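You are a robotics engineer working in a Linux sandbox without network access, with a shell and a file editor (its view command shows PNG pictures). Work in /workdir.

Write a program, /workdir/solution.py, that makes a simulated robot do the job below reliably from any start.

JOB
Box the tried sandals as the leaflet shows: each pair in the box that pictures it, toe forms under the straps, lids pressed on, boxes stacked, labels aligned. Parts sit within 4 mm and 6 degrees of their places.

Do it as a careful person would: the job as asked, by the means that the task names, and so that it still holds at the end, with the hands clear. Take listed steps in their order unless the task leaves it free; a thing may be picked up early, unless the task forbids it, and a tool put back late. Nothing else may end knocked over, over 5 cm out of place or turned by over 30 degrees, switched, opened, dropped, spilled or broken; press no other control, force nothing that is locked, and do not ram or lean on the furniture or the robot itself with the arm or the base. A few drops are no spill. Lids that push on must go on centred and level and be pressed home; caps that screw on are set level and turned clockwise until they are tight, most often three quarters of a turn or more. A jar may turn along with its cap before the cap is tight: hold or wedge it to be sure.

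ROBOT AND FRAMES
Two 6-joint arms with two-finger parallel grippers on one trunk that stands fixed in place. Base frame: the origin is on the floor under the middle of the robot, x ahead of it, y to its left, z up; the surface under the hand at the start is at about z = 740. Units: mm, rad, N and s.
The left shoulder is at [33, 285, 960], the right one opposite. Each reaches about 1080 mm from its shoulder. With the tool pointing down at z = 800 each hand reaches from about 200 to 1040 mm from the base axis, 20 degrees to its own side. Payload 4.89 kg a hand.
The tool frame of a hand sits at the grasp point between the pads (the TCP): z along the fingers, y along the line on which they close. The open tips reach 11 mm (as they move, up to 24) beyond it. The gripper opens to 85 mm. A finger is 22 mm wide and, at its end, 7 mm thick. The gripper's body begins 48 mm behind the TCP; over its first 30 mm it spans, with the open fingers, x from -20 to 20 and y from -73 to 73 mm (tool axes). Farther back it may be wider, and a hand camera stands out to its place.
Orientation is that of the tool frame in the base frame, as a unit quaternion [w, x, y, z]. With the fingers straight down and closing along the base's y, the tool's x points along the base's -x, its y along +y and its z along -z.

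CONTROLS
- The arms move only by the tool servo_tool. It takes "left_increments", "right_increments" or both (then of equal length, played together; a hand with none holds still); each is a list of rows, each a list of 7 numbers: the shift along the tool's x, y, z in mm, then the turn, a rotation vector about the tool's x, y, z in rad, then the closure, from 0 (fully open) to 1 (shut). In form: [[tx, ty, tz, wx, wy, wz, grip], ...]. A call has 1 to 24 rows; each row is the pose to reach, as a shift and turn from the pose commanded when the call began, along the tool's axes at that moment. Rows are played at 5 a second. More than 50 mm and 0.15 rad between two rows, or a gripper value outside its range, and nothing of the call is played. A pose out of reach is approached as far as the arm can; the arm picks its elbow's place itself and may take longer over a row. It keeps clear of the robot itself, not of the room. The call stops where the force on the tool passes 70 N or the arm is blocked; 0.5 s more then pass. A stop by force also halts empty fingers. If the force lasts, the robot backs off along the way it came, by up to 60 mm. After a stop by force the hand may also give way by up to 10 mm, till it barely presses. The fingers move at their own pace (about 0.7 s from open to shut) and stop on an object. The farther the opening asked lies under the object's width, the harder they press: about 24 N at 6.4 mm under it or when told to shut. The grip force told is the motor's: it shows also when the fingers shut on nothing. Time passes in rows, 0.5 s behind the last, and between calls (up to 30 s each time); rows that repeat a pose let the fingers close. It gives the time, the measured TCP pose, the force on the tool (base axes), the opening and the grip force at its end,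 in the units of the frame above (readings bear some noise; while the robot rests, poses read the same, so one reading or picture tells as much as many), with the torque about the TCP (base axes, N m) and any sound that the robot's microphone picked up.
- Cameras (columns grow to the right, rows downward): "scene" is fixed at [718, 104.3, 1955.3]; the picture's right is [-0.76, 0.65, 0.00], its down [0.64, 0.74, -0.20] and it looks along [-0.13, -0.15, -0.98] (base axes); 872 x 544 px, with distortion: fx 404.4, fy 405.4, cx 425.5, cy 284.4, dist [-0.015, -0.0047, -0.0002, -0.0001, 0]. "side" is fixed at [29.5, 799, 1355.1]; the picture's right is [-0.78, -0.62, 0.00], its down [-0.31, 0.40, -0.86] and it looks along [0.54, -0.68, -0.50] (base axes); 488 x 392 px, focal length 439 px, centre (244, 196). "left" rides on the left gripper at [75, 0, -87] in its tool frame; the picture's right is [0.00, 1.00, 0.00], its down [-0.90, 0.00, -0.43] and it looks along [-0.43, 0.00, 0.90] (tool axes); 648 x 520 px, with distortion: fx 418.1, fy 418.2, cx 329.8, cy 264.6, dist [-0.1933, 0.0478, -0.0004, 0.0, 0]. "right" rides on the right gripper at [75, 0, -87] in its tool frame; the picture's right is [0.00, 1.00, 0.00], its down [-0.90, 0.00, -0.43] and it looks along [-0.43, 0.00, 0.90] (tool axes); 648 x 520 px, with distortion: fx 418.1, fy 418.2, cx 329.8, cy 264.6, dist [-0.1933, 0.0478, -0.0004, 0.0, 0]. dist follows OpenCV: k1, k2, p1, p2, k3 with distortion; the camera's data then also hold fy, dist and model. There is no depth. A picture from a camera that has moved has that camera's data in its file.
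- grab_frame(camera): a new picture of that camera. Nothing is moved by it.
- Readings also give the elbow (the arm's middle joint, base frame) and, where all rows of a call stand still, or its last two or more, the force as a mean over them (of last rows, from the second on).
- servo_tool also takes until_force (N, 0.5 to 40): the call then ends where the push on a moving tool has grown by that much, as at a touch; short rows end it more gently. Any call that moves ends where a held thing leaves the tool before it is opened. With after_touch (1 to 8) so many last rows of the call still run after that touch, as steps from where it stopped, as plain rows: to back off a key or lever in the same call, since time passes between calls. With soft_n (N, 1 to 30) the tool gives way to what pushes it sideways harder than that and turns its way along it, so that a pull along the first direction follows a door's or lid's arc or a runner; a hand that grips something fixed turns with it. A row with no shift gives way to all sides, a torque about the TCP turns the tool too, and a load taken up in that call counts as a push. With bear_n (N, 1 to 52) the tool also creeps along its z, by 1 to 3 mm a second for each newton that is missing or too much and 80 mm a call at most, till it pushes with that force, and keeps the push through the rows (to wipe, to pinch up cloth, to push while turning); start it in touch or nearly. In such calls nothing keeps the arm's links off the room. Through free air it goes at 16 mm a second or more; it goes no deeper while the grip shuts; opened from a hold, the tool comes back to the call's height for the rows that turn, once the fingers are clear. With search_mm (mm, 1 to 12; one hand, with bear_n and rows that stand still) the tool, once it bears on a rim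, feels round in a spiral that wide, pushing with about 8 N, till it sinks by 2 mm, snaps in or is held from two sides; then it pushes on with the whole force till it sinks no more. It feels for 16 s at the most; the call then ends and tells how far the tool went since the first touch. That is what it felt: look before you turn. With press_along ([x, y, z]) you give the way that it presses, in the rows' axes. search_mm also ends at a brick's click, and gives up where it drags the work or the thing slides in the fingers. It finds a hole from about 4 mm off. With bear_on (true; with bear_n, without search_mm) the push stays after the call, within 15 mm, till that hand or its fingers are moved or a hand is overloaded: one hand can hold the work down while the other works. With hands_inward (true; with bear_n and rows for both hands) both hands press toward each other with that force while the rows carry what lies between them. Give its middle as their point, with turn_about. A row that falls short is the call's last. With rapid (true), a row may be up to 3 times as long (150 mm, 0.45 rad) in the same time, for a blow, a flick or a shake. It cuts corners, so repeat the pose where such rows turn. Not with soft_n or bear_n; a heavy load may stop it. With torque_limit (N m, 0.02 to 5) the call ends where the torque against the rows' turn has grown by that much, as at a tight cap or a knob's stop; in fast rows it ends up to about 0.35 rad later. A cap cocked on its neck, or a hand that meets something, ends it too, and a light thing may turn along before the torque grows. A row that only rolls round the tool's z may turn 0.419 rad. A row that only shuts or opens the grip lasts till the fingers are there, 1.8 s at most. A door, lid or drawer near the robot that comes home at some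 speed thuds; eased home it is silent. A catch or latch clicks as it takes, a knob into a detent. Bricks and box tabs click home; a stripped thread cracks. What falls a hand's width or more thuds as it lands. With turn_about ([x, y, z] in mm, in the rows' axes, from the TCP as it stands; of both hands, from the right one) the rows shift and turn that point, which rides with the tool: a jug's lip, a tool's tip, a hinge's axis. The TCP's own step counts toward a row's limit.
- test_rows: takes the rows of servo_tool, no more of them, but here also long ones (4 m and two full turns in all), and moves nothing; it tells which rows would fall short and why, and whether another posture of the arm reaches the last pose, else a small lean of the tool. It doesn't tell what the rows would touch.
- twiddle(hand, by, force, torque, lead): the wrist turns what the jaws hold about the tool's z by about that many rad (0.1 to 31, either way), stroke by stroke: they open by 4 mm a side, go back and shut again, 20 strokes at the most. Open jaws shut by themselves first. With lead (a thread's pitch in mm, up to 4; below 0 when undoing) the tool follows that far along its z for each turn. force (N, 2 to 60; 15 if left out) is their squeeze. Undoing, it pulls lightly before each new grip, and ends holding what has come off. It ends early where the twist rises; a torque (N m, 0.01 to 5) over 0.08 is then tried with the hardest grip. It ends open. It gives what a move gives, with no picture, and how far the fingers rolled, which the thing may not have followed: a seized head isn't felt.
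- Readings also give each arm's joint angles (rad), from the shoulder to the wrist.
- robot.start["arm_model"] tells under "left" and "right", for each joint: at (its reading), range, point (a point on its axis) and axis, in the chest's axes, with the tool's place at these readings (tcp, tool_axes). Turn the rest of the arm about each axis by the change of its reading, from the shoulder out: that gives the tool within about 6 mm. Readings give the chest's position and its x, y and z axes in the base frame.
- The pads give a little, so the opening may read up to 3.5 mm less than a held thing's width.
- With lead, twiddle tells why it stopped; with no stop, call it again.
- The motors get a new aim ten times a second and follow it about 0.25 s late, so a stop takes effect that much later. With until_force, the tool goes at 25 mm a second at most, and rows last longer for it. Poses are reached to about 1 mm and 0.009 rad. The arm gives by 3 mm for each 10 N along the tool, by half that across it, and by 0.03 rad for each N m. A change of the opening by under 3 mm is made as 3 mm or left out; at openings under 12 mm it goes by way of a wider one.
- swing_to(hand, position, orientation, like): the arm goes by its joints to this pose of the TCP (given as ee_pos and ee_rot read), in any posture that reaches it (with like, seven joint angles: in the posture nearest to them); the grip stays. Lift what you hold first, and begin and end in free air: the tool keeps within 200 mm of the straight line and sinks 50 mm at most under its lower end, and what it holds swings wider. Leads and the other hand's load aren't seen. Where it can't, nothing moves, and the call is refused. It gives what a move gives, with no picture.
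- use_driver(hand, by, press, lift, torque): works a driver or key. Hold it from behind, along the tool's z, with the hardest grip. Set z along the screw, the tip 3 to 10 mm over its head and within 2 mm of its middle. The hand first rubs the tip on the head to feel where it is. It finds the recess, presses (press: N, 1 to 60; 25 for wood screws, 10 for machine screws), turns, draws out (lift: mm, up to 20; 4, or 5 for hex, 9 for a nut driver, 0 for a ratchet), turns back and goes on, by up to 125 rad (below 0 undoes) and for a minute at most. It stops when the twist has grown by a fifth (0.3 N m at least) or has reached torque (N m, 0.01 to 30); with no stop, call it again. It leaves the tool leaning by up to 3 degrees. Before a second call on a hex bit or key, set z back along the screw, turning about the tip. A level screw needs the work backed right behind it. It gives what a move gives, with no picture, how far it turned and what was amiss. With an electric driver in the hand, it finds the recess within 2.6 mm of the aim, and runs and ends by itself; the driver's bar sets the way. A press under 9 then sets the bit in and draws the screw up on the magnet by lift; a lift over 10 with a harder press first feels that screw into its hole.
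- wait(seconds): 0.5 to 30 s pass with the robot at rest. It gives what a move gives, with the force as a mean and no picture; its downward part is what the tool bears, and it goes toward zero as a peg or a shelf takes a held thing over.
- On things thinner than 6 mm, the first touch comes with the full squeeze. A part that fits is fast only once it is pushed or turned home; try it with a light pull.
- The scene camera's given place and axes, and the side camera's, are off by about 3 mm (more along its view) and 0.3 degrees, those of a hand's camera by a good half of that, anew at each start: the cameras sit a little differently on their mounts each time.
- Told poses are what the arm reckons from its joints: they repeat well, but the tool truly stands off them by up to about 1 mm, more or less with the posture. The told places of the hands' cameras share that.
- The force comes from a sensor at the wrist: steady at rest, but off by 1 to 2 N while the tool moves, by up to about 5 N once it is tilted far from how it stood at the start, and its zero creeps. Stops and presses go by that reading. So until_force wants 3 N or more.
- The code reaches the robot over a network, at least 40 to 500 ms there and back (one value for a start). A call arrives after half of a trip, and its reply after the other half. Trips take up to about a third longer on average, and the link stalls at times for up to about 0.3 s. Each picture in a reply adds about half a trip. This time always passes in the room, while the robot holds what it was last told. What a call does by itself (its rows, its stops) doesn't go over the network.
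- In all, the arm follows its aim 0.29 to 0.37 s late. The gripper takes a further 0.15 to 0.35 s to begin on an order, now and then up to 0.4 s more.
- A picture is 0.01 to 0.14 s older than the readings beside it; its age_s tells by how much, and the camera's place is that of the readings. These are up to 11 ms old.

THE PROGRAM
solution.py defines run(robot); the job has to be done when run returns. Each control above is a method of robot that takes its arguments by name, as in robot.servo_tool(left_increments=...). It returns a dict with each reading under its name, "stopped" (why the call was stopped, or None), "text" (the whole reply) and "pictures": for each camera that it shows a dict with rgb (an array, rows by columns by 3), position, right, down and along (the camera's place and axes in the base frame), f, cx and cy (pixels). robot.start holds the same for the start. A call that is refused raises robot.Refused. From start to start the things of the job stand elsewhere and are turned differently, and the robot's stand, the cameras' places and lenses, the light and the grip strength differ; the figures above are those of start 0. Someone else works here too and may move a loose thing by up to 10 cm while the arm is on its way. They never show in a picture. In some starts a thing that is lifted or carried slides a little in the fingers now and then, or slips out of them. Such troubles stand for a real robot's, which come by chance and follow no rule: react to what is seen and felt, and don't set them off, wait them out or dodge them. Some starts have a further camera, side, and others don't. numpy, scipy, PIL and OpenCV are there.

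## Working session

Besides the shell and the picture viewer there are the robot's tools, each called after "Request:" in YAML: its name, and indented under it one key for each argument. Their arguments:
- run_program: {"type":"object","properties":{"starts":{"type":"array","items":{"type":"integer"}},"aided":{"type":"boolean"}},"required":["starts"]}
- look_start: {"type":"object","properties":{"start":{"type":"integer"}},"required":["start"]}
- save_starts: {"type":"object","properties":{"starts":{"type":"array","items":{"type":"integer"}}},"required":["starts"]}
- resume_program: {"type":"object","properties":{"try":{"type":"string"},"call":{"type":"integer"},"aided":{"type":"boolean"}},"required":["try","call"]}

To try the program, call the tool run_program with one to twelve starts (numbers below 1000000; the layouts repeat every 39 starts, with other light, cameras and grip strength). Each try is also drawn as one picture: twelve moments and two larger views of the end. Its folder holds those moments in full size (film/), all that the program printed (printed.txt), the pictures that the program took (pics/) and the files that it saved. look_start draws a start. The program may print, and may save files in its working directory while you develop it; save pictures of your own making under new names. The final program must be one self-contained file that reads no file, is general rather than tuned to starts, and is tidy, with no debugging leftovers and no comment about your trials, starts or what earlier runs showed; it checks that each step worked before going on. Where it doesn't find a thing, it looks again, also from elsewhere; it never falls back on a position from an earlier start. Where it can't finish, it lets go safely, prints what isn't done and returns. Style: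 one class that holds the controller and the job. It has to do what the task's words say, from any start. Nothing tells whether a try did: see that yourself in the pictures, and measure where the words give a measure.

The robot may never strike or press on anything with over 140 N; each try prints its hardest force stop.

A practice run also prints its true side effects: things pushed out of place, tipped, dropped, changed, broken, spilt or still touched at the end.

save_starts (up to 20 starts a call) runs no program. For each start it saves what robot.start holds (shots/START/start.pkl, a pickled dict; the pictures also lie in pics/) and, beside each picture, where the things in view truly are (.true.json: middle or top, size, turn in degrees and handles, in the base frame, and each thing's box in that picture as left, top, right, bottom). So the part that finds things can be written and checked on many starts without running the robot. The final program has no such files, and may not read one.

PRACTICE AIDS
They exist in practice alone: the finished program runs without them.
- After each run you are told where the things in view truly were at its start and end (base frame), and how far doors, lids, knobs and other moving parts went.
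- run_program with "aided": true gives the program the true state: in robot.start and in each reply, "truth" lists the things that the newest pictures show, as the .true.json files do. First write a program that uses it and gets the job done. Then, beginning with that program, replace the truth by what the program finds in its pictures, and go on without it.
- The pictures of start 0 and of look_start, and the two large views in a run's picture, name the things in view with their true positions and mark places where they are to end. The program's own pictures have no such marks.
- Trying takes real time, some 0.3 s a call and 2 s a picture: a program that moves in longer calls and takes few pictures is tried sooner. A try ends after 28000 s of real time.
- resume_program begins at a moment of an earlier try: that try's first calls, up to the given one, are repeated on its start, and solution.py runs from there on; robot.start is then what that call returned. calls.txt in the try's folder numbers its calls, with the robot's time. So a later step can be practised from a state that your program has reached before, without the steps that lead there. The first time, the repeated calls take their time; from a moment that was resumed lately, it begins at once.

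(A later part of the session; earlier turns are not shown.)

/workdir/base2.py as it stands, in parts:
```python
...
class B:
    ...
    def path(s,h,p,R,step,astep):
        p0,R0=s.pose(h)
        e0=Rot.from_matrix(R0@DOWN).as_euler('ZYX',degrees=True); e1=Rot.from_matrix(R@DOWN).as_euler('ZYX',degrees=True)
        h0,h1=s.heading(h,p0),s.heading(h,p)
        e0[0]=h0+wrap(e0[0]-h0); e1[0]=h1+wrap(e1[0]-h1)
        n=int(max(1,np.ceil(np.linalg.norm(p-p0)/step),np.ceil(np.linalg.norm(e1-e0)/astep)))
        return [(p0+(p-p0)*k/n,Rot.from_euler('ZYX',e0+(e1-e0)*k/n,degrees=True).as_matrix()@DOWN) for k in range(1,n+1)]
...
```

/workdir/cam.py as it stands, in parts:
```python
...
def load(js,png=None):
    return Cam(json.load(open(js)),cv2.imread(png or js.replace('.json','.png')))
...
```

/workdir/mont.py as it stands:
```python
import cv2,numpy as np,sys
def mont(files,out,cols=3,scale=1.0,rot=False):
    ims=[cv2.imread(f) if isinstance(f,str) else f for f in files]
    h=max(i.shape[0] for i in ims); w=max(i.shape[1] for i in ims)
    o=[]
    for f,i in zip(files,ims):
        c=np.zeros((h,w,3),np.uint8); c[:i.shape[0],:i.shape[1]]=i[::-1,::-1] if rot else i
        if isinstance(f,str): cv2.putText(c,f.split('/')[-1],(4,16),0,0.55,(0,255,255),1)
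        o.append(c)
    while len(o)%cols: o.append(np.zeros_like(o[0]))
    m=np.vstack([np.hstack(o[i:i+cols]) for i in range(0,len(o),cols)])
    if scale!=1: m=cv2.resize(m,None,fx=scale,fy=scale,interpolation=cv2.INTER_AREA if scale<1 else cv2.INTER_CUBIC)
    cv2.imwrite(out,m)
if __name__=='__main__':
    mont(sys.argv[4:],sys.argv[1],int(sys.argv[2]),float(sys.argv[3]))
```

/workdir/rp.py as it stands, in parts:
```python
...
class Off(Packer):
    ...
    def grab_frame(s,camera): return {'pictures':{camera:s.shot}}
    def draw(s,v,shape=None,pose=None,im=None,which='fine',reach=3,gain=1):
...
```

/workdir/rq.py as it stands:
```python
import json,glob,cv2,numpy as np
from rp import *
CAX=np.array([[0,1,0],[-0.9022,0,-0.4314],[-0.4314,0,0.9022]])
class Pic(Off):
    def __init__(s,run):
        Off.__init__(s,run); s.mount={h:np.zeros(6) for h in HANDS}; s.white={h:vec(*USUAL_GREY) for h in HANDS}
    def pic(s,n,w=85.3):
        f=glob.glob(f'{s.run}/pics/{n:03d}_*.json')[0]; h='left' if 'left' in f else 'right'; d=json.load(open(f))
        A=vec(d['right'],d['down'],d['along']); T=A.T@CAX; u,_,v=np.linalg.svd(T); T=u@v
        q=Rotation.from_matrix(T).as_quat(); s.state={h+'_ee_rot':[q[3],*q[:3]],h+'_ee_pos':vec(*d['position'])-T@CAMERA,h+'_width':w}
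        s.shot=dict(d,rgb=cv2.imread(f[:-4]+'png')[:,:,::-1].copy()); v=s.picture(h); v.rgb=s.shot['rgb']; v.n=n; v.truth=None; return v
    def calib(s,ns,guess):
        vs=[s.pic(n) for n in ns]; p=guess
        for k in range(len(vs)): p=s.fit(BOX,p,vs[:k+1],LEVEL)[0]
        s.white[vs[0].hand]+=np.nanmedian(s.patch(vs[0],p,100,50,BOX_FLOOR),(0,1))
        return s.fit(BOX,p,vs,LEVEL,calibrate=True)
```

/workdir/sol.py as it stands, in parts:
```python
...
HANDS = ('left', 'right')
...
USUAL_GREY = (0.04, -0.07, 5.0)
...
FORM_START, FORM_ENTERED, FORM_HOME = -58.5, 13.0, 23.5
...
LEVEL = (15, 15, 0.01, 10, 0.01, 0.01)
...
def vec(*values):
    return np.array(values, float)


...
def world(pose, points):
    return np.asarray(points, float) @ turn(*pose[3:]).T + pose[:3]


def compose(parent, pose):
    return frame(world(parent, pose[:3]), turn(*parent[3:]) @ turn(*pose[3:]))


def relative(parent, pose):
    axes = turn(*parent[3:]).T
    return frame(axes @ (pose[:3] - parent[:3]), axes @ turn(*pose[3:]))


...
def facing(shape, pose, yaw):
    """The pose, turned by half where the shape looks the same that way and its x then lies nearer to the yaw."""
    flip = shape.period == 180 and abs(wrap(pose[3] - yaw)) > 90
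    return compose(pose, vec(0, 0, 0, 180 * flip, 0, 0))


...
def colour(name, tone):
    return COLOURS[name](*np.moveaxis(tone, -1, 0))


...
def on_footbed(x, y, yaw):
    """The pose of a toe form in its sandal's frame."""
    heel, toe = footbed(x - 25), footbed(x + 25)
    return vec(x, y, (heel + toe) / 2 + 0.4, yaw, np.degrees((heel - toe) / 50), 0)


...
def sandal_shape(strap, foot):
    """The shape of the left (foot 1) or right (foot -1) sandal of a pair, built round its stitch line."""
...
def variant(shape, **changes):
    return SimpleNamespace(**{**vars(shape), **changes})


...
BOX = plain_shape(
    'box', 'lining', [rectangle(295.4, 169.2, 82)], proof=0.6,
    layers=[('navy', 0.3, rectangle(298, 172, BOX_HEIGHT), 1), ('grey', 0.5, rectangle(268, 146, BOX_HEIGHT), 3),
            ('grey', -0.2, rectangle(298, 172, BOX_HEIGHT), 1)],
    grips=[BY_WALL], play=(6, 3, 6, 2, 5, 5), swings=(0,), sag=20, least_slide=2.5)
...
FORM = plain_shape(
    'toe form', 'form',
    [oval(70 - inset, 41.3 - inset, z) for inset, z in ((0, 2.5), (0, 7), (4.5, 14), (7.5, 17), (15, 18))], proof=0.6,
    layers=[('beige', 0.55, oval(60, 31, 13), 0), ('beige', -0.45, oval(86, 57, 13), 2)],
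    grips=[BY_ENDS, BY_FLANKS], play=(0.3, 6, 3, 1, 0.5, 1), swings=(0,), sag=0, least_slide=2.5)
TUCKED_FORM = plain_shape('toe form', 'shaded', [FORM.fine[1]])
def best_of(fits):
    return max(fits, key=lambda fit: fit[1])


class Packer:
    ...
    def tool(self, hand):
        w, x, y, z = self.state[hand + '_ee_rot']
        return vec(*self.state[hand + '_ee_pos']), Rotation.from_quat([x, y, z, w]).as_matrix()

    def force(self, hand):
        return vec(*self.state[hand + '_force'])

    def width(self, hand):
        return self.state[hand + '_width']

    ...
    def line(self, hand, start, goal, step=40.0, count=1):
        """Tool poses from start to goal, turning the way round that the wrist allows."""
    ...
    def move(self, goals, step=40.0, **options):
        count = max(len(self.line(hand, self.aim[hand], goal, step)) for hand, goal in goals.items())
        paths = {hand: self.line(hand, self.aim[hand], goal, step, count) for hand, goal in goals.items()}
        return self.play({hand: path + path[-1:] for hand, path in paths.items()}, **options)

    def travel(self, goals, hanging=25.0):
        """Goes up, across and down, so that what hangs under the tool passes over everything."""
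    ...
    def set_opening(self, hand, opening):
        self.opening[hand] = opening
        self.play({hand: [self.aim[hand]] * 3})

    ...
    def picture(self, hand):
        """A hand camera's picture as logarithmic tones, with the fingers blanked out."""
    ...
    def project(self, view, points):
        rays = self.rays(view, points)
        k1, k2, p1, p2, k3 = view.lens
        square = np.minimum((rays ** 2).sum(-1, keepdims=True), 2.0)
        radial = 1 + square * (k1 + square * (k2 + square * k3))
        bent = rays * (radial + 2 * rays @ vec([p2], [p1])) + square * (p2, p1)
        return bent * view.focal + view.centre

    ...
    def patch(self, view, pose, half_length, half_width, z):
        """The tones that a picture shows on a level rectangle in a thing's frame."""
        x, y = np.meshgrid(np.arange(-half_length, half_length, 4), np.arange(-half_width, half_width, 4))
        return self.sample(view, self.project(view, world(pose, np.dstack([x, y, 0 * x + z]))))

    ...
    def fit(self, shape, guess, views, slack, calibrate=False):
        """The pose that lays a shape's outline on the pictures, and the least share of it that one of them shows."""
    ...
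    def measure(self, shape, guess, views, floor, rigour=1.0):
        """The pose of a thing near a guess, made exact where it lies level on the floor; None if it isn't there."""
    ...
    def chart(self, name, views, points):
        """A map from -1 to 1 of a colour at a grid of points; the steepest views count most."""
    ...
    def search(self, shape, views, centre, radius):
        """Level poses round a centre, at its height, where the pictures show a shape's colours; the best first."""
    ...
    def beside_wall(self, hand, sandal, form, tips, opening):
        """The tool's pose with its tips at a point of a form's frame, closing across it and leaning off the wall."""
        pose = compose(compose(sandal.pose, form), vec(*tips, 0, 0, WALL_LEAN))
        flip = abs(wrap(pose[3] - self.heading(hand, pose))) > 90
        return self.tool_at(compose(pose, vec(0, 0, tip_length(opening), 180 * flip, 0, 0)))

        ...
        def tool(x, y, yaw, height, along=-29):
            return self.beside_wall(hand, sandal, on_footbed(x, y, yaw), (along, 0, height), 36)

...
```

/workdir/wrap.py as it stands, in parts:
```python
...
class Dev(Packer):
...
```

View /workdir/tmp/m.png

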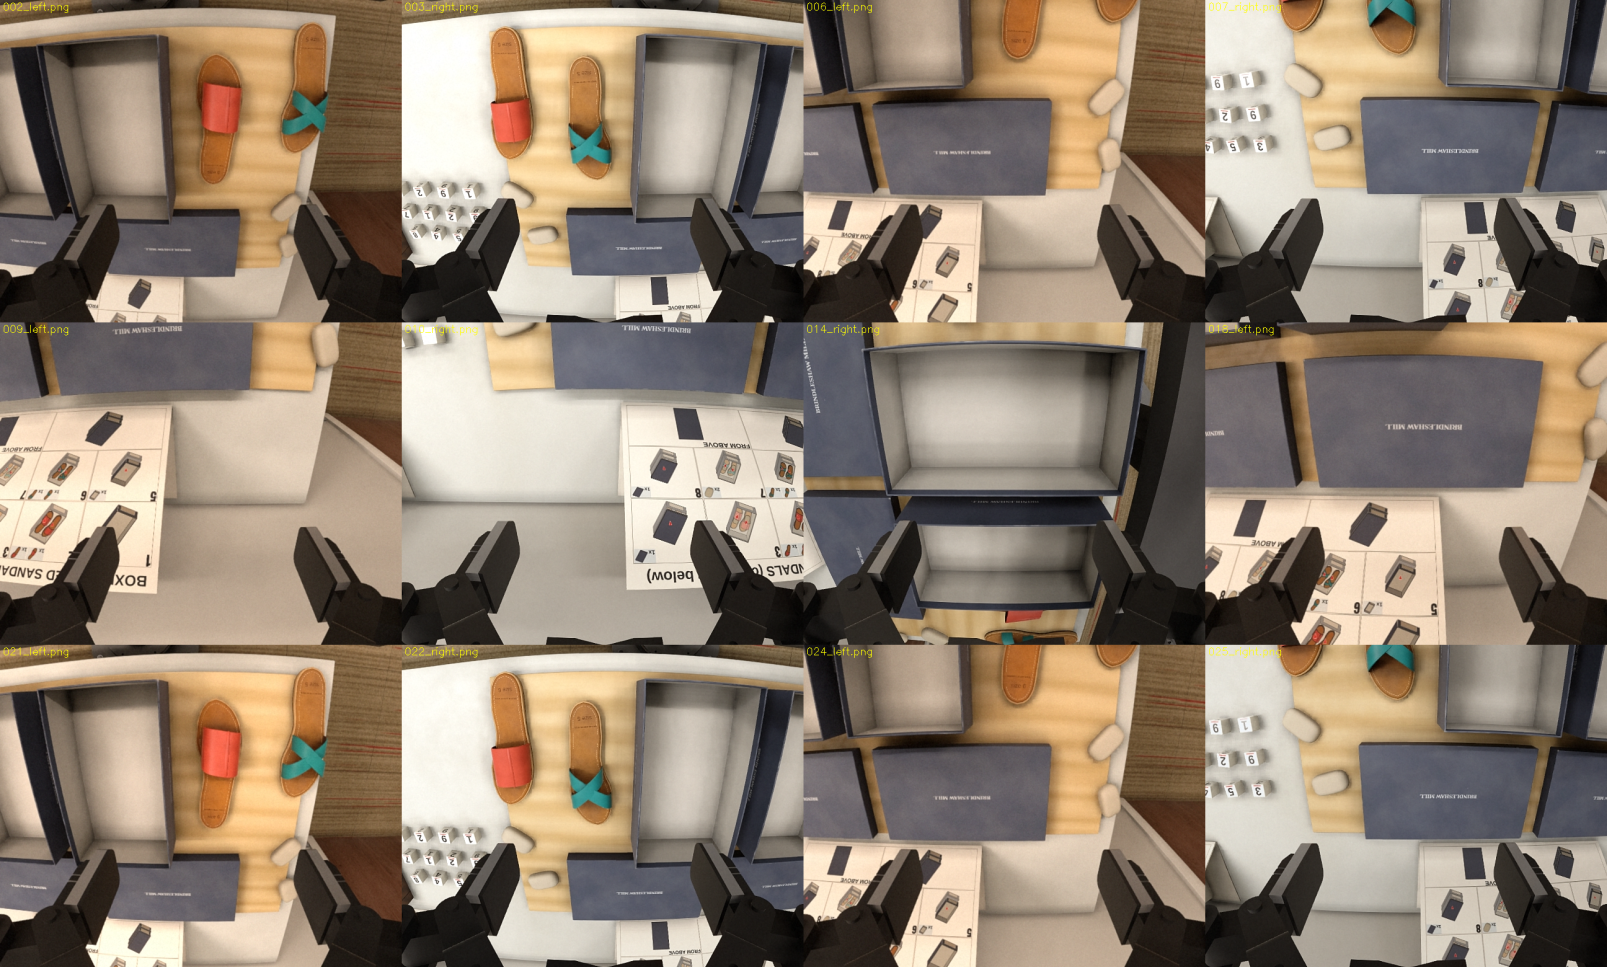

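```bash
cd /workdir && cat > tmp/wb.py <<'E'
import sys; sys.path.insert(0,'.')
from rq import *
import os
o=Pic('075_start84')
for n,g in ((2,vec(390,103,749,0,0,0)),(3,vec(390,-113,749,0,0,0))):
    v=o.pic(n); print(v.hand,(np.nanmedian(o.patch(v,g,100,40,4),(0,1))+USUAL_GREY).round(3).tolist(), 'lid',(np.nanmedian(o.patch(v,g+(272,0,0,0,0,0),40,40,28),(0,1))+USUAL_GREY).round(3).tolist())
W=[]
for r in sorted(glob.glob('runs/0[3-7]*')):
    fs=sorted(glob.glob(r+'/v*.pkl'))
    if len(fs)<30: continue
    d=pickle.load(open(fs[29],'rb')); d0=pickle.load(open(fs[0],'rb'))
    if 'white' not in d or np.abs(d0['mount']['left']).sum()>0: continue
    for h in HANDS: W.append((*d['white'][h],int(r.split('start')[1]),h=='left',int(r[5:8])))
W=np.array(W); np.save('tmp/W.npy',W); np.set_printoptions(precision=3)
print(len(W),len(set(W[:,3])),np.percentile(W[:,:3],[0,5,50,95,100],axis=0))
E
python tmp/wb.py; P=runs/075_start86/pics; python mont.py tmp/m.png 4 0.62 $P/{464,468,471,474,481,485,492,500,509,518,521,523,531,534}_right.png $P/{537,543}_left.png
```

```text
left [0.113, -0.125, 5.148] lid [0.055, 0.048, 4.531]
right [0.044, -0.063, 5.331] lid [-0.02, 0.121, 4.578]
138 42 [[-0.057 -0.135  4.767]
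 [-0.005 -0.116  4.878]
 [ 0.04  -0.072  5.078]
 [ 0.087 -0.026  5.289]
 [ 0.114  0.001  5.378]]
```

View /workdir/tmp/m.png

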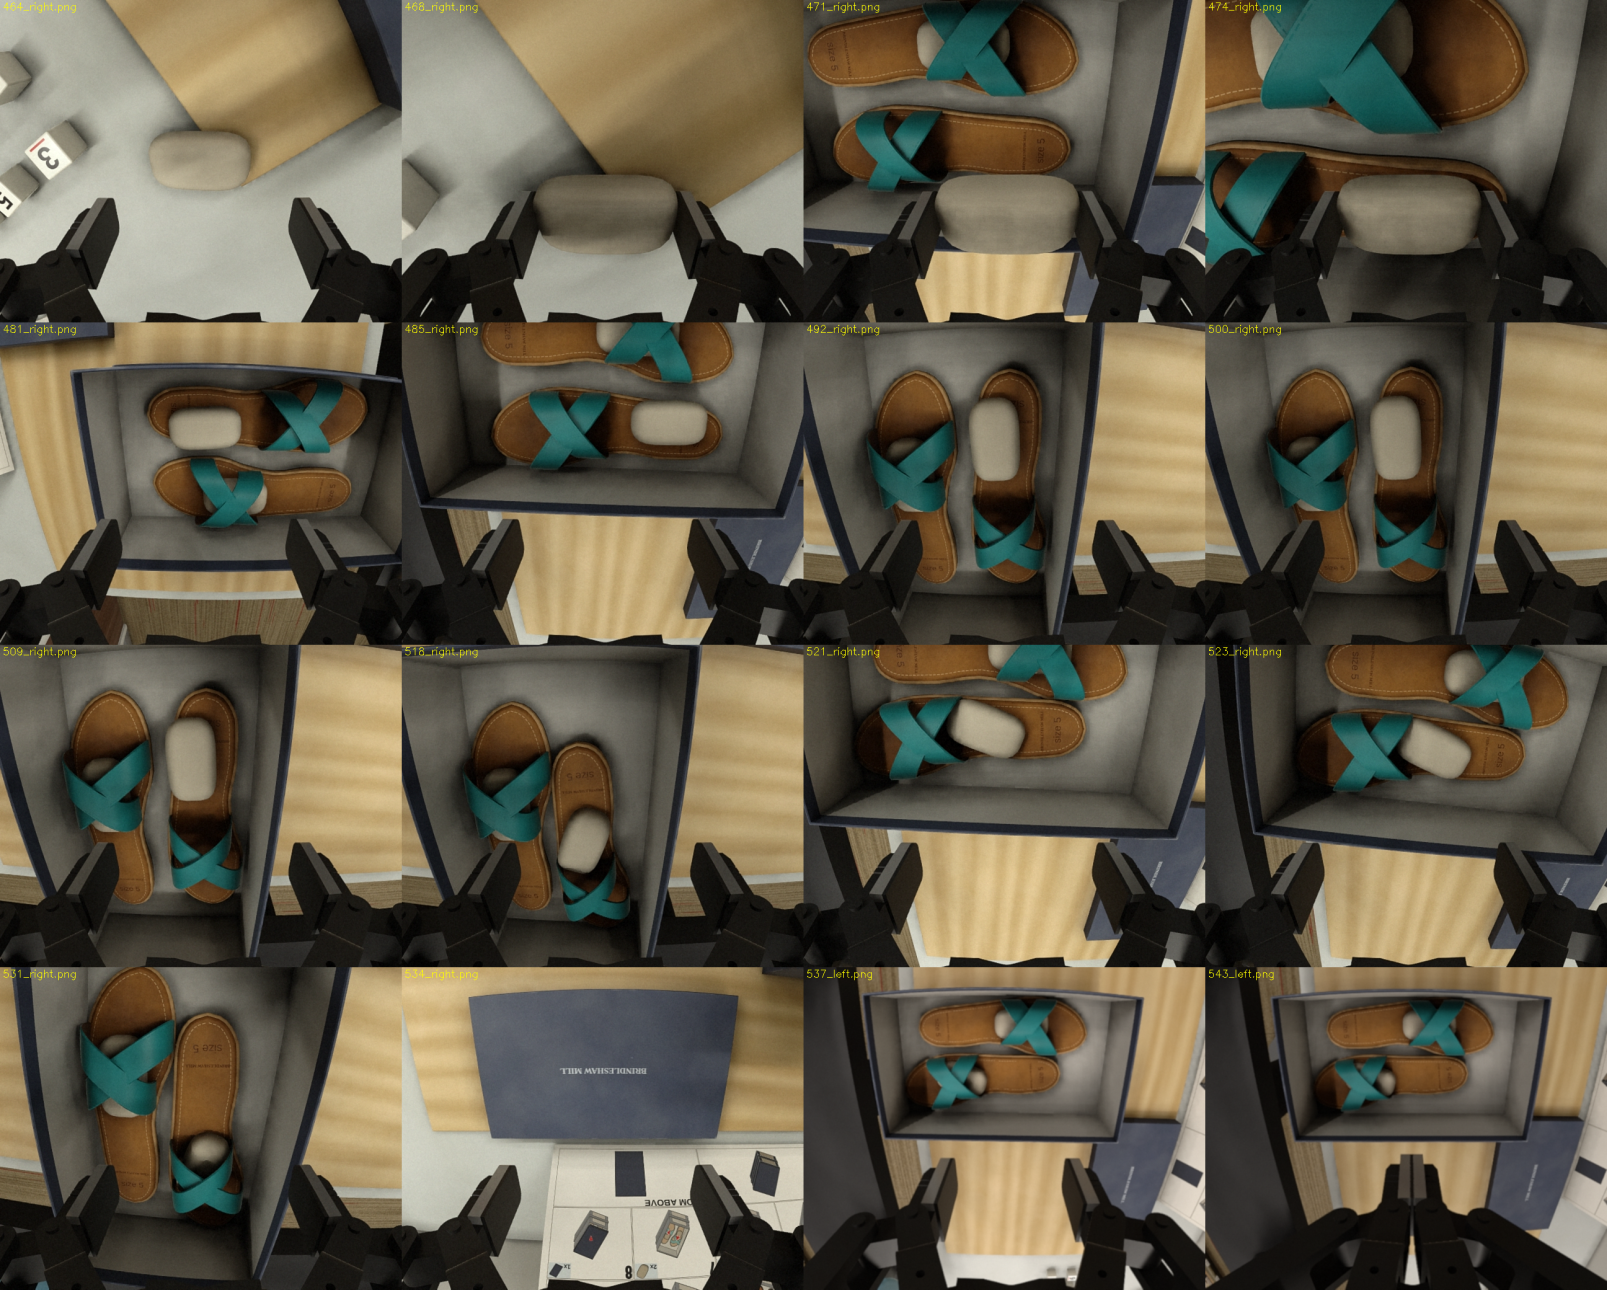

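```bash
cd /workdir && cat > pc.py <<'E'
import sys,glob
run=sys.argv[1]; P=sorted(f.split('/')[-1][:-4] for f in glob.glob(f'runs/{run}/pics/*.png') if '/000_' not in f)
C=[l.split() for l in open(f'runs/{run}/calls.txt') if 'grab_frame' in l]
lo,hi=int(sys.argv[2]),int(sys.argv[3])
print(' '.join(f'{p}=c{c[0]}' for p,c in zip(P,C) if lo<=int(p[:3])<=hi))
E
python pc.py 075_start86 0 60; python pc.py 075_start86 420 545; awk '$1>=432 && $1<=475' runs/075_start86/calls.txt | tr '\n' ';'; cat > tmp/t86.py <<'E'
import sys; sys.path.insert(0,'.')
from rq import *
o=Pic('075_start86')
fs=sorted(f.split('/')[-1][:-4] for f in glob.glob(o.run+'/pics/*.png') if '/000_' not in f); ns=[int(f[:3]) for f in fs]
p,q=o.calib(ns[10:14],vec(440,153,749,0,0,0)); print(p,q); print(o.calib(ns[14:18],p))
print('MOUNT =',{h:o.mount[h].round(3).tolist() for h in HANDS});print('WHITE =',{h:o.white[h].round(3).tolist() for h in HANDS})
sh=variant(sandal_shape('teal',-1),proof=.3); sp=vec(441,110,851,180,0,0)
ims=[]
v=o.pic(481); f=o.measure(FORM,compose(sp,on_footbed(-58.5,-10,0)*(1,1,1,1,0,1)),[v],compose(sp,on_footbed(-58.5,-10,0))[2]); print('form',f); ims.append(o.draw(v,FORM,f,gain=1.5))
v=o.pic(485); sp=o.measure(sh,sp,[v],851); print('sandal',sp,'form in it',facing(FORM,relative(sp,f),0)); ims.append(o.draw(v,sh,sp,gain=1.5))
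for n in (492,500,509):
    v=o.pic(n); sp,q=o.fit(sh,sp,[v],LEVEL)
    form,proof=best_of(o.fit(TUCKED_FORM,compose(sp,on_footbed(x,-1.6,0)),[v],(6,2.5,.05,2.5,.1,.1)) for x in np.arange(FORM_HOME,-70,-13.5))
    print(n,sp,round(q,2),relative(sp,form),round(proof,2)); ims.append(o.draw(v,TUCKED_FORM,form,gain=1.5))
mont(ims,'tmp/m.png',3,0.85)
E
python tmp/t86.py
```

```text
002_left=c2 003_right=c3 006_left=c5 007_right=c6 009_left=c8 010_right=c9 014_left=c12 018_right=c15 022_left=c18 026_right=c21 030_left=c24 033_left=c26 035_left=c28 038_left=c30 042_right=c33 044_right=c35 047_right=c37 049_right=c39 053_left=c42 057_right=c45 060_right=c47
420_right=c373 422_right=c375 426_right=c379 428_right=c381 431_right=c384 438_right=c390 440_right=c392 451_right=c403 457_right=c409 460_right=c411 462_right=c413 464_right=c415 468_right=c419 471_right=c422 474_right=c425 481_right=c432 485_right=c435 492_right=c442 500_right=c450 509_right=c458 518_right=c467 521_right=c470 523_right=c472 531_right=c479 534_right=c482 537_left=c485 543_left=c491
432 1008.6 s grab_frame;433 1012.5 s servo_tool;434 1016.1 s servo_tool;435 1016.2 s grab_frame;436 1021.5 s servo_tool;437 1023.6 s servo_tool;438 1024.9 s servo_tool;439 1026.5 s servo_tool;440 1030.3 s servo_tool;441 1034.1 s servo_tool;442 1034.2 s grab_frame;443 1038.8 s servo_tool;444 1042.5 s servo_tool;445 1044.5 s servo_tool;446 1046.3 s servo_tool;447 1048.1 s servo_tool;448 1051.9 s servo_tool;449 1055.6 s servo_tool;450 1055.7 s grab_frame;451 1060.4 s servo_tool;452 1064.2 s servo_tool;453 1066.4 s servo_tool;454 1068.1 s servo_tool;455 1069.7 s servo_tool;456 1073.5 s servo_tool;457 1077.3 s servo_tool;458 1077.4 s grab_frame;459 1082.7 s servo_tool;460 1086.4 s servo_tool;461 1089.2 s servo_tool;462 1094.0 s servo_tool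;463 1098.8 s servo_tool;464 1100.5 s servo_tool;465 1104.5 s servo_tool;466 1108.3 s servo_tool;467 1108.4 s grab_frame;468 1113.4 s servo_tool;469 1118.2 s servo_tool;470 1118.3 s grab_frame;471 1120.4 s servo_tool;472 1120.5 s grab_frame;473 1126.6 s servo_tool;474 1129.2 s servo_tool;475 1134.8 s servo_tool;[440.2 153.4 749.   -0.   -0.    0. ] 0.946969696969697
(array([440.5, 154.4, 749. ,   0.1,  -0. ,  -0. ]), np.float64(0.9566929133858267))
MOUNT = {'left': [0.494, -0.286, 6.601, 0.032, 0.1, -0.02], 'right': [-0.184, -1.318, 2.912, 0.023, -0.111, 0.209]}
WHITE = {'left': [0.043, -0.066, 5.139], 'right': [0.021, -0.09, 5.005]}
form [ 499.9  125.4  866.3 -176.6    0.    -0. ]
sandal [ 442.3  112.3  851.  -179.    -0.     0. ] form in it [-57.8 -12.1  15.3   2.4   0.   -0. ]
492 [ 441.9  112.1  851.  -178.9    0.     0. ] 0.53 [-58.5 -11.7  15.3   2.    1.3   0. ] 0.88
500 [ 441.8  112.4  851.  -178.9    0.     0. ] 0.55 [-58.5 -11.7  15.3   2.1   1.3   0. ] 0.88
509 [ 442.1  112.4  851.  -178.9    0.    -0. ] 0.57 [-58.4 -11.7  15.3   2.1   1.3   0. ] 0.92
```

View /workdir/tmp/m.png

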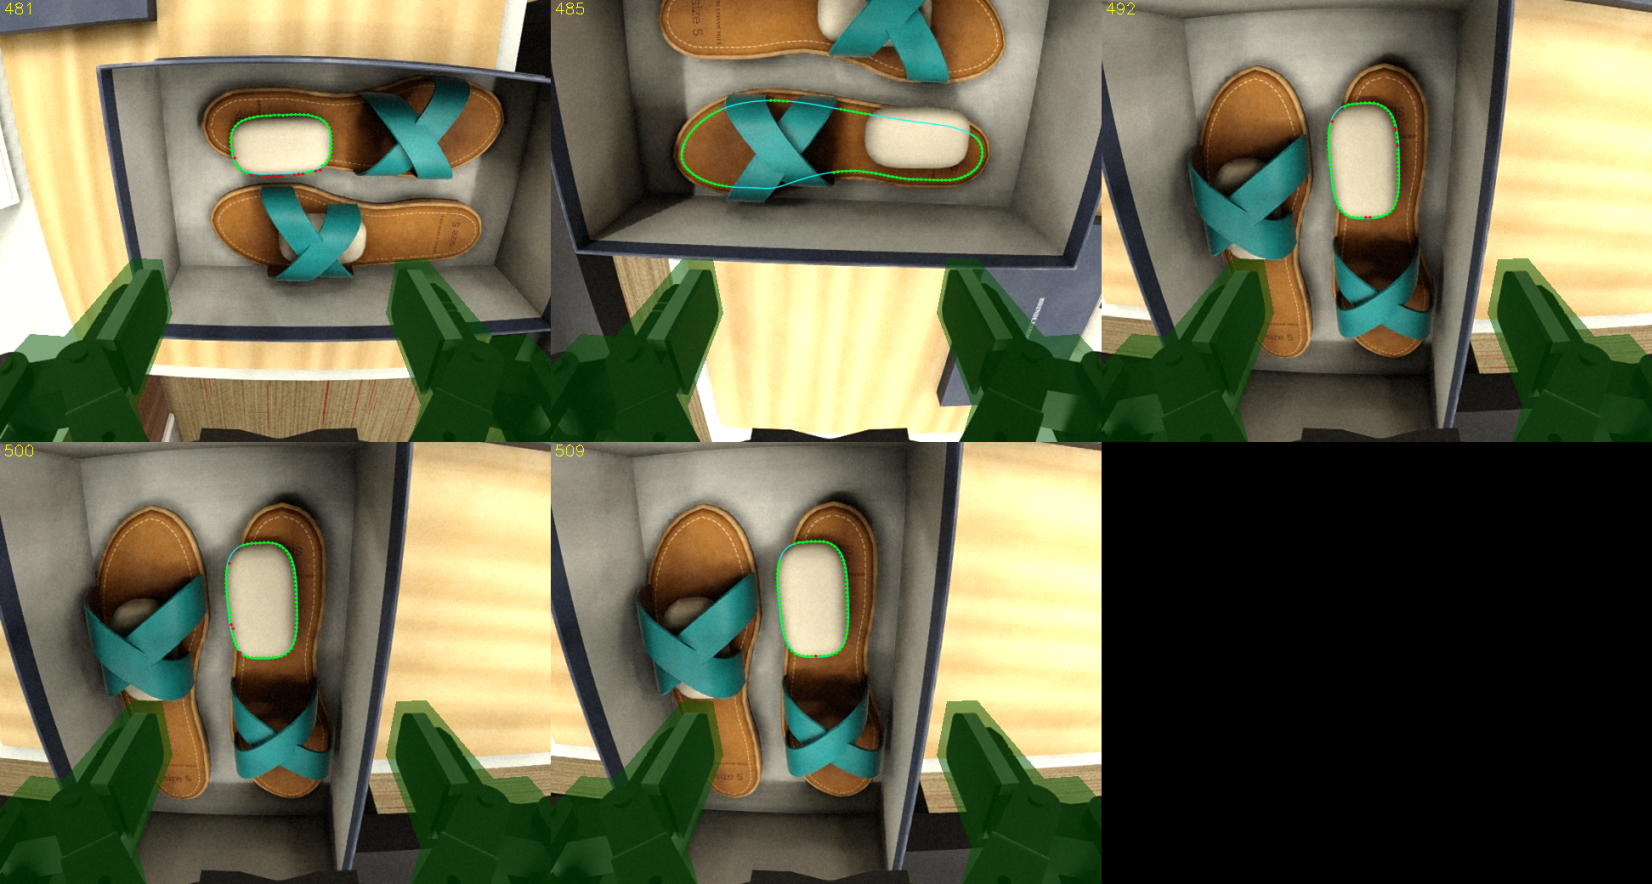

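```bash
cd /workdir && cat > exp18.py <<'E'
MOUNT = {'left': [0.494, -0.286, 6.601, 0.032, 0.1, -0.02], 'right': [-0.184, -1.318, 2.912, 0.023, -0.111, 0.209]}
WHITE = {'left': [0.043, -0.066, 5.139], 'right': [0.021, -0.09, 5.005]}
def dev(robot):
    d = Dev(robot); d.mount = {h: vec(*MOUNT[h]) for h in HANDS}; d.white = {h: vec(*WHITE[h]) for h in HANDS}
    return d
def run(robot):
    d = dev(robot); h = 'right'; d.ceiling += 98
    s = SimpleNamespace(shape=variant(sandal_shape('teal', -1), proof=0.3), pose=vec(442.3, 112.3, 851, -179, 0, 0), form_place=vec(23.5, -1.6))
    f = vec(-57.8, -12.1, 15.3, 2.4, 0, 0)
    print([(t['name'][:8], t['centre'], t['yaw']) for t in robot.start.get('truth', []) if t['centre'][2] > 840])
    d.opening[h] = 47
    p, a = d.beside_wall(h, s, on_footbed(-57.8, -12.1, 2.4), (-8, 0, 3.8), 36)
    d.travel({h: (p - 40 * a[:, 2], a)}); f0 = d.force(h)
    for k in (20, 14, 10, 7, 5, 3, 1.5, 0):
        d.move({h: (p - k * a[:, 2], a)}, step=2); d.set_opening(h, 47)
        print(k, d.tool(h)[0] - p, d.force(h) - f0, d.state['right_torque'], d.width(h))
        if k in (20, 7, 0): d.picture(h)
        if np.linalg.norm(d.force(h) - f0) > 9: d.picture(h); break
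    robot.grab_frame(camera='scene')
E
cat sol.py wrap.py exp18.py > solution.py
```

```text
(no output)
```

Request:
resume_program:
  try: "075_start86"
  call: 435
  aided: true

```text
start 86: the program ran to its end; ended at 1046 s after 21 calls; force stops 0; side effects: none; picture: runs/076_start86/film.png
truly, at the start (base frame, mm): coral slide sandal middle [413.0, -340.0, 775.0], turned -3.0 degrees; toe form middle [582.0, 476.0, 758.0], turned 92.0 degrees; coral slide sandal middle [437.0, 320.0, 775.0], turned 177.0 degrees; toe form middle [582.0, -378.0, 758.0], turned -75.0 degrees; lagoon sandal box middle [440.0, -63.0, 797.0], turned -90.0 degrees; teal cross-strap sandal middle [413.0, 430.0, 774.0], turned -177.0 degrees; toe form middle [749.0, 492.0, 756.0], turned 9.0 degrees; teal cross-strap sandal middle [437.0, -230.0, 774.0], turned 3.0 degrees; toe form middle [768.0, -408.0, 756.0], turned 59.0 degrees; navy box lid middle [712.0, 217.0, 763.0], turned 180.0 degrees; navy box lid middle [712.0, -127.0, 763.0], turned 180.0 degrees; coral sandal box middle [440.0, 153.0, 797.0], turned -90.0 degrees; returns board middle [540.0, 45.0, 744.0], turned -90.0 degrees
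truly, at the end (base frame, mm): coral slide sandal middle [440.0, 197.0, 779.0], turned 1.0 degrees; toe form middle [464.0, 200.0, 774.0], turned -177.0 degrees; coral slide sandal middle [440.0, 111.0, 779.0], turned 179.0 degrees; toe form middle [465.0, 203.0, 872.0], turned 3.0 degrees; lagoon sandal box middle [441.0, 155.0, 895.0], turned -89.0 degrees; teal cross-strap sandal middle [441.0, 200.0, 876.0], turned 2.0 degrees; toe form middle [416.0, 112.0, 774.0], turned -178.0 degrees; teal cross-strap sandal middle [442.0, 114.0, 876.0], turned -179.0 degrees; toe form middle [500.0, 127.0, 875.0], turned 4.0 degrees; navy box lid middle [441.0, 154.0, 833.0], turned -90.0 degrees; navy box lid middle [712.0, -127.0, 763.0], turned 180.0 degrees; coral sandal box middle [441.0, 154.0, 797.0], turned -90.0 degrees; returns board middle [540.0, 45.0, 744.0], turned -90.0 degrees; boxing leaflet middle [925.0, 9.0, 873.0], turned -90.0 degrees
[('toe form', [465.0, 199.0, 872.0], 2.0), ('lagoon s', [442.0, 152.0, 895.0], -90.0), ('teal cro', [441.0, 196.0, 876.0], 1.0), ('teal cro', [442.0, 111.0, 876.0], -179.0), ('toe form', [500.0, 124.0, 875.0], 3.0)]
20 [-0.7  6.  19. ] [-0.2  0.   0.2] [-0.12, 0.04, -0.03] 46.7
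14 [ 0.   4.3 14.8] [-0.3 -1.4  2.4] [0.04, 0.07, 0.0] 46.4
10 [-0.9  2.8 11.1] [-0.4 -1.6  3.6] [0.04, 0.07, 0.04] 46.4
7 [-0.5  1.2  7.9] [-0.1 -1.8  3.2] [0.04, 0.07, 0.0] 46.4
5 [0.2 1.8 6.4] [-0.2 -1.9  4. ] [0.06, 0.05, -0.01] 46.4
3 [-0.5  1.1  3.7] [ 0.  -1.   1.2] [-0.02, 0.08, -0.02] 46.4
1.5 [-0.3  0.8  1. ] [-0.2 -1.   0.9] [-0.01, 0.07, -0.03] 46.4
0 [-0.1 -0.2 -0.2] [-0.1 -0.5  0.4] [0.0, 0.08, -0.02] 46.7
```

```bash
cd /workdir && cat > tmp/t86b.py <<'E'
import sys; sys.path.insert(0,'.')
from rq import *
o=Pic('075_start86')
o.mount={'left': vec(0.494, -0.286, 6.601, 0.032, 0.1, -0.02), 'right': vec(-0.184, -1.318, 2.912, 0.023, -0.111, 0.209)}
def rect(n,box,z,S=4):
    v=o.pic(n); x,y=np.meshgrid(np.arange(-110,110,1/S),np.arange(50,-50,-1/S))
    px=o.project(v,world(box,np.dstack([x,y,0*x+z]))).astype(np.float32)
    im=np.clip(cv2.remap(v.rgb[:,:,::-1],px,None,cv2.INTER_CUBIC)*1.5,0,255).astype(np.uint8)
    for a in range(-100,101,20): cv2.line(im,((a+110)*S,0),((a+110)*S,100*S),(255,255,255) if a else (0,255,255),1); cv2.putText(im,str(a),((a+110)*S+2,12),0,.4,(0,255,255),1)
    for a in range(-40,41,10): cv2.line(im,(0,(50-a)*S),(220*S,(50-a)*S),(160,160,160) if a else (0,255,255),1); cv2.putText(im,str(a),(2,(50-a)*S-2),0,.4,(0,255,255),1)
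    cv2.putText(im,f'{n} z{z} cam {relative(box,np.append(v.origin,[0,0,0]))[:3].round()}',(300,390),0,.5,(0,255,255),1)
    return im
up=vec(441.5,153,847,0.3,0,0); lo=vec(440.3,153.7,749,0,0,0)
fs=sorted(int(f.split('/')[-1][:3]) for f in glob.glob(o.run+'/pics/*.png')); print(fs[30:75])
mont([rect(481,up,22),rect(485,up,22),rect(492,up,22),rect(457,up,22)],'tmp/m.png',2,1)
E
python tmp/t86b.py; python mont.py tmp/m2.png 3 0.8 runs/076_start86/v00[123].png
```

```text
[84, 88, 90, 93, 97, 100, 103, 110, 112, 115, 117, 119, 124, 126, 130, 138, 141, 154, 161, 163, 167, 170, 174, 178, 181, 188, 190, 203, 212, 217, 220, 222, 225, 226, 244, 245, 247, 248, 257, 260, 268, 271, 273, 277, 279]
```

View /workdir/tmp/m.png

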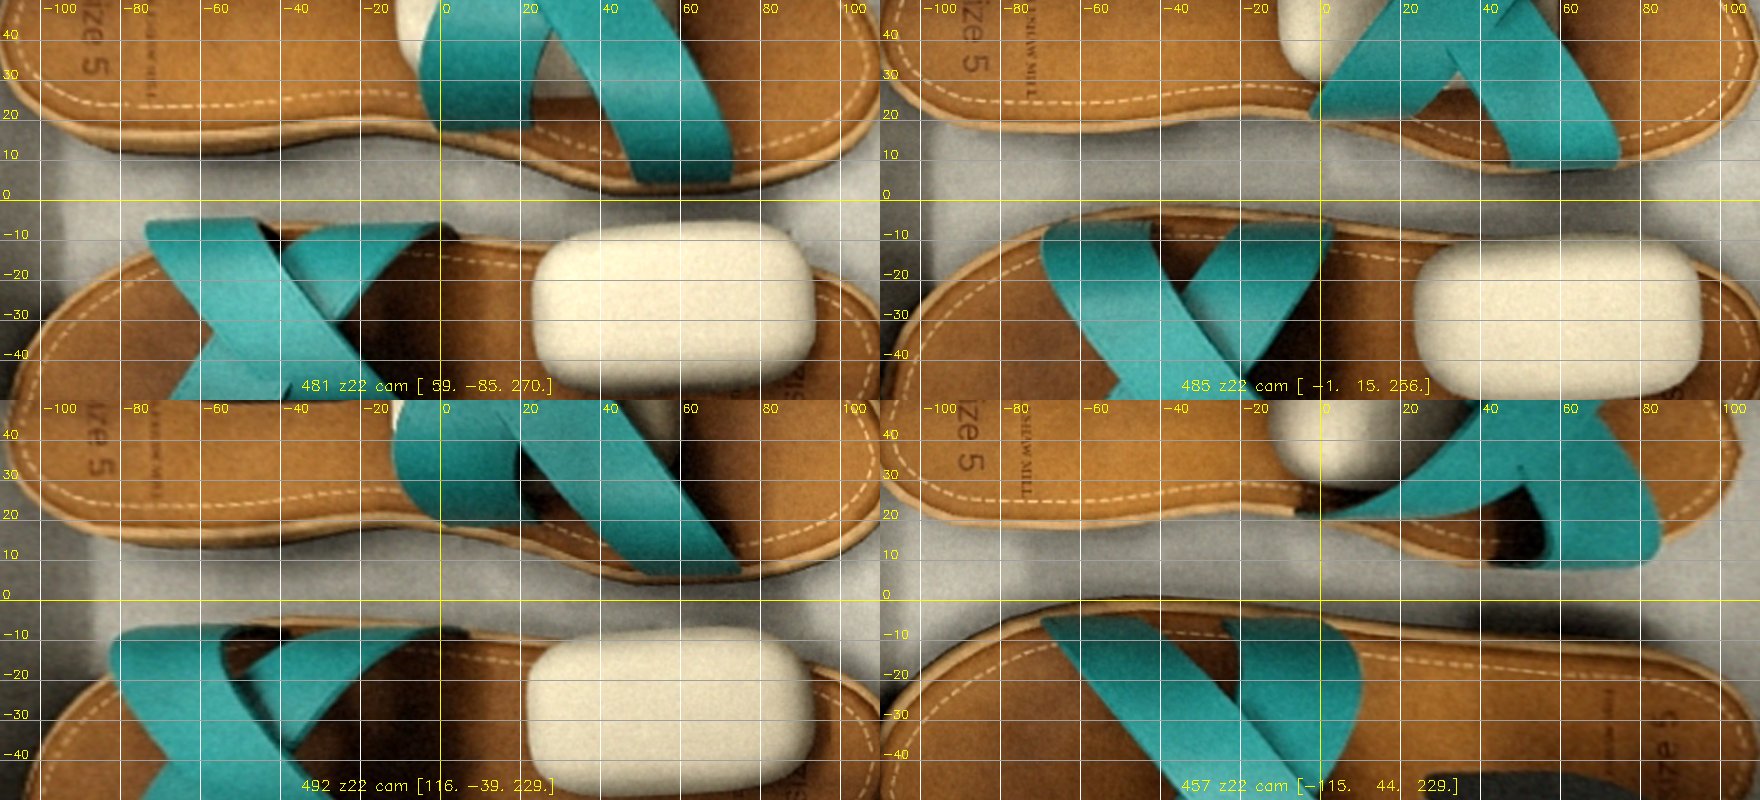

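View /workdir/tmp/m2.png

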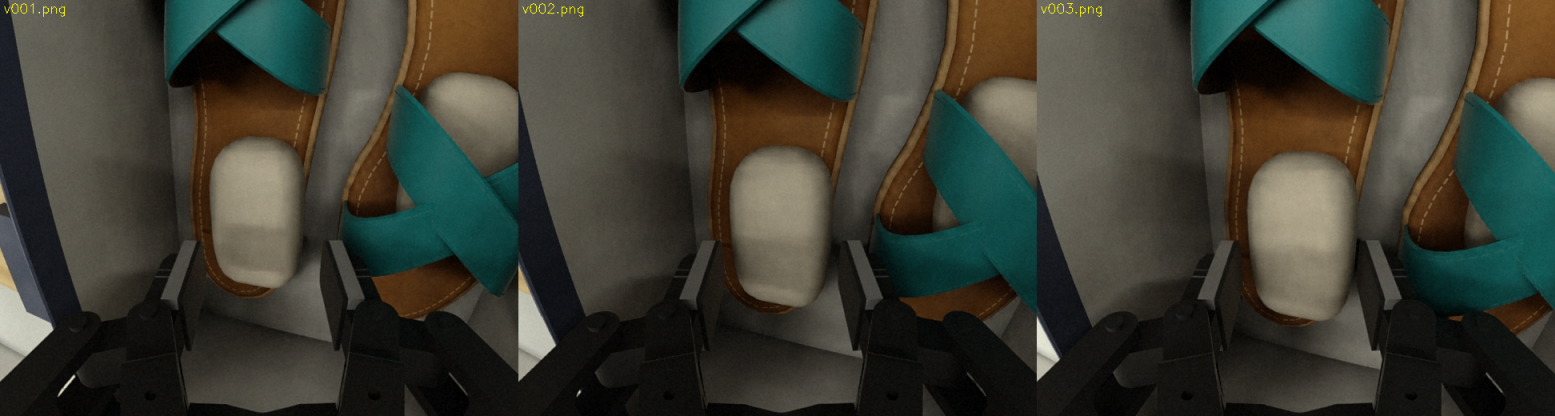

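```bash
cd /workdir && cat > tmp/t84.py <<'E'
import sys; sys.path.insert(0,'.')
from rq import *
o=Pic('075_start84')
V=[o.pic(n) for n in (2,3,6,7,9,10)]
def score(o,V,p):
    out=[]
    for name,w,c,st in BOX.layers:
        pts=np.vstack([np.linspace(a,b,60) for a,b in zip(c,np.roll(c,-1,0))])
        out.append(float(o.chart(name,V,world(p,pts)[None]).mean()))
    return np.round(out,2).tolist(), round(sum(a*l[1] for a,l in zip(out,BOX.layers)),2)
for W in (None,{'left':vec(.113,-.125,5.148),'right':vec(.044,-.063,5.331)}):
    if W: o.white=W
    print([p[[0,1,3]] for p in o.search(BOX,V,vec(450,0,749),700)])
    for y in (103,-113): print(y,score(o,V,vec(390,y,749,0,0,0)))
o.white={h:vec(*USUAL_GREY) for h in HANDS}
ims=[]
for v in V[:2]:
    t=v.tone-o.white[v.hand]
    ims+=[v.rgb[:,:,::-1].copy()]+[cv2.cvtColor((np.nan_to_num(colour(n,t))*255).astype(np.uint8),cv2.COLOR_GRAY2BGR) for n in ('navy','grey')]
mont(ims,'tmp/m.png',3,.8)
E
python tmp/t84.py
```

```text
[array([ 386., -115.,    0.]), array([647., 149.,  90.])]
103 ([-0.71, 0.7, 0.93], -0.05)
-113 ([-0.59, 0.96, 0.25], 0.25)
[array([ 386., -115.,    0.]), array([398., 107.,   0.])]
103 ([-0.03, 0.81, 0.57], 0.28)
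-113 ([-0.49, 0.92, 0.19], 0.27)
```

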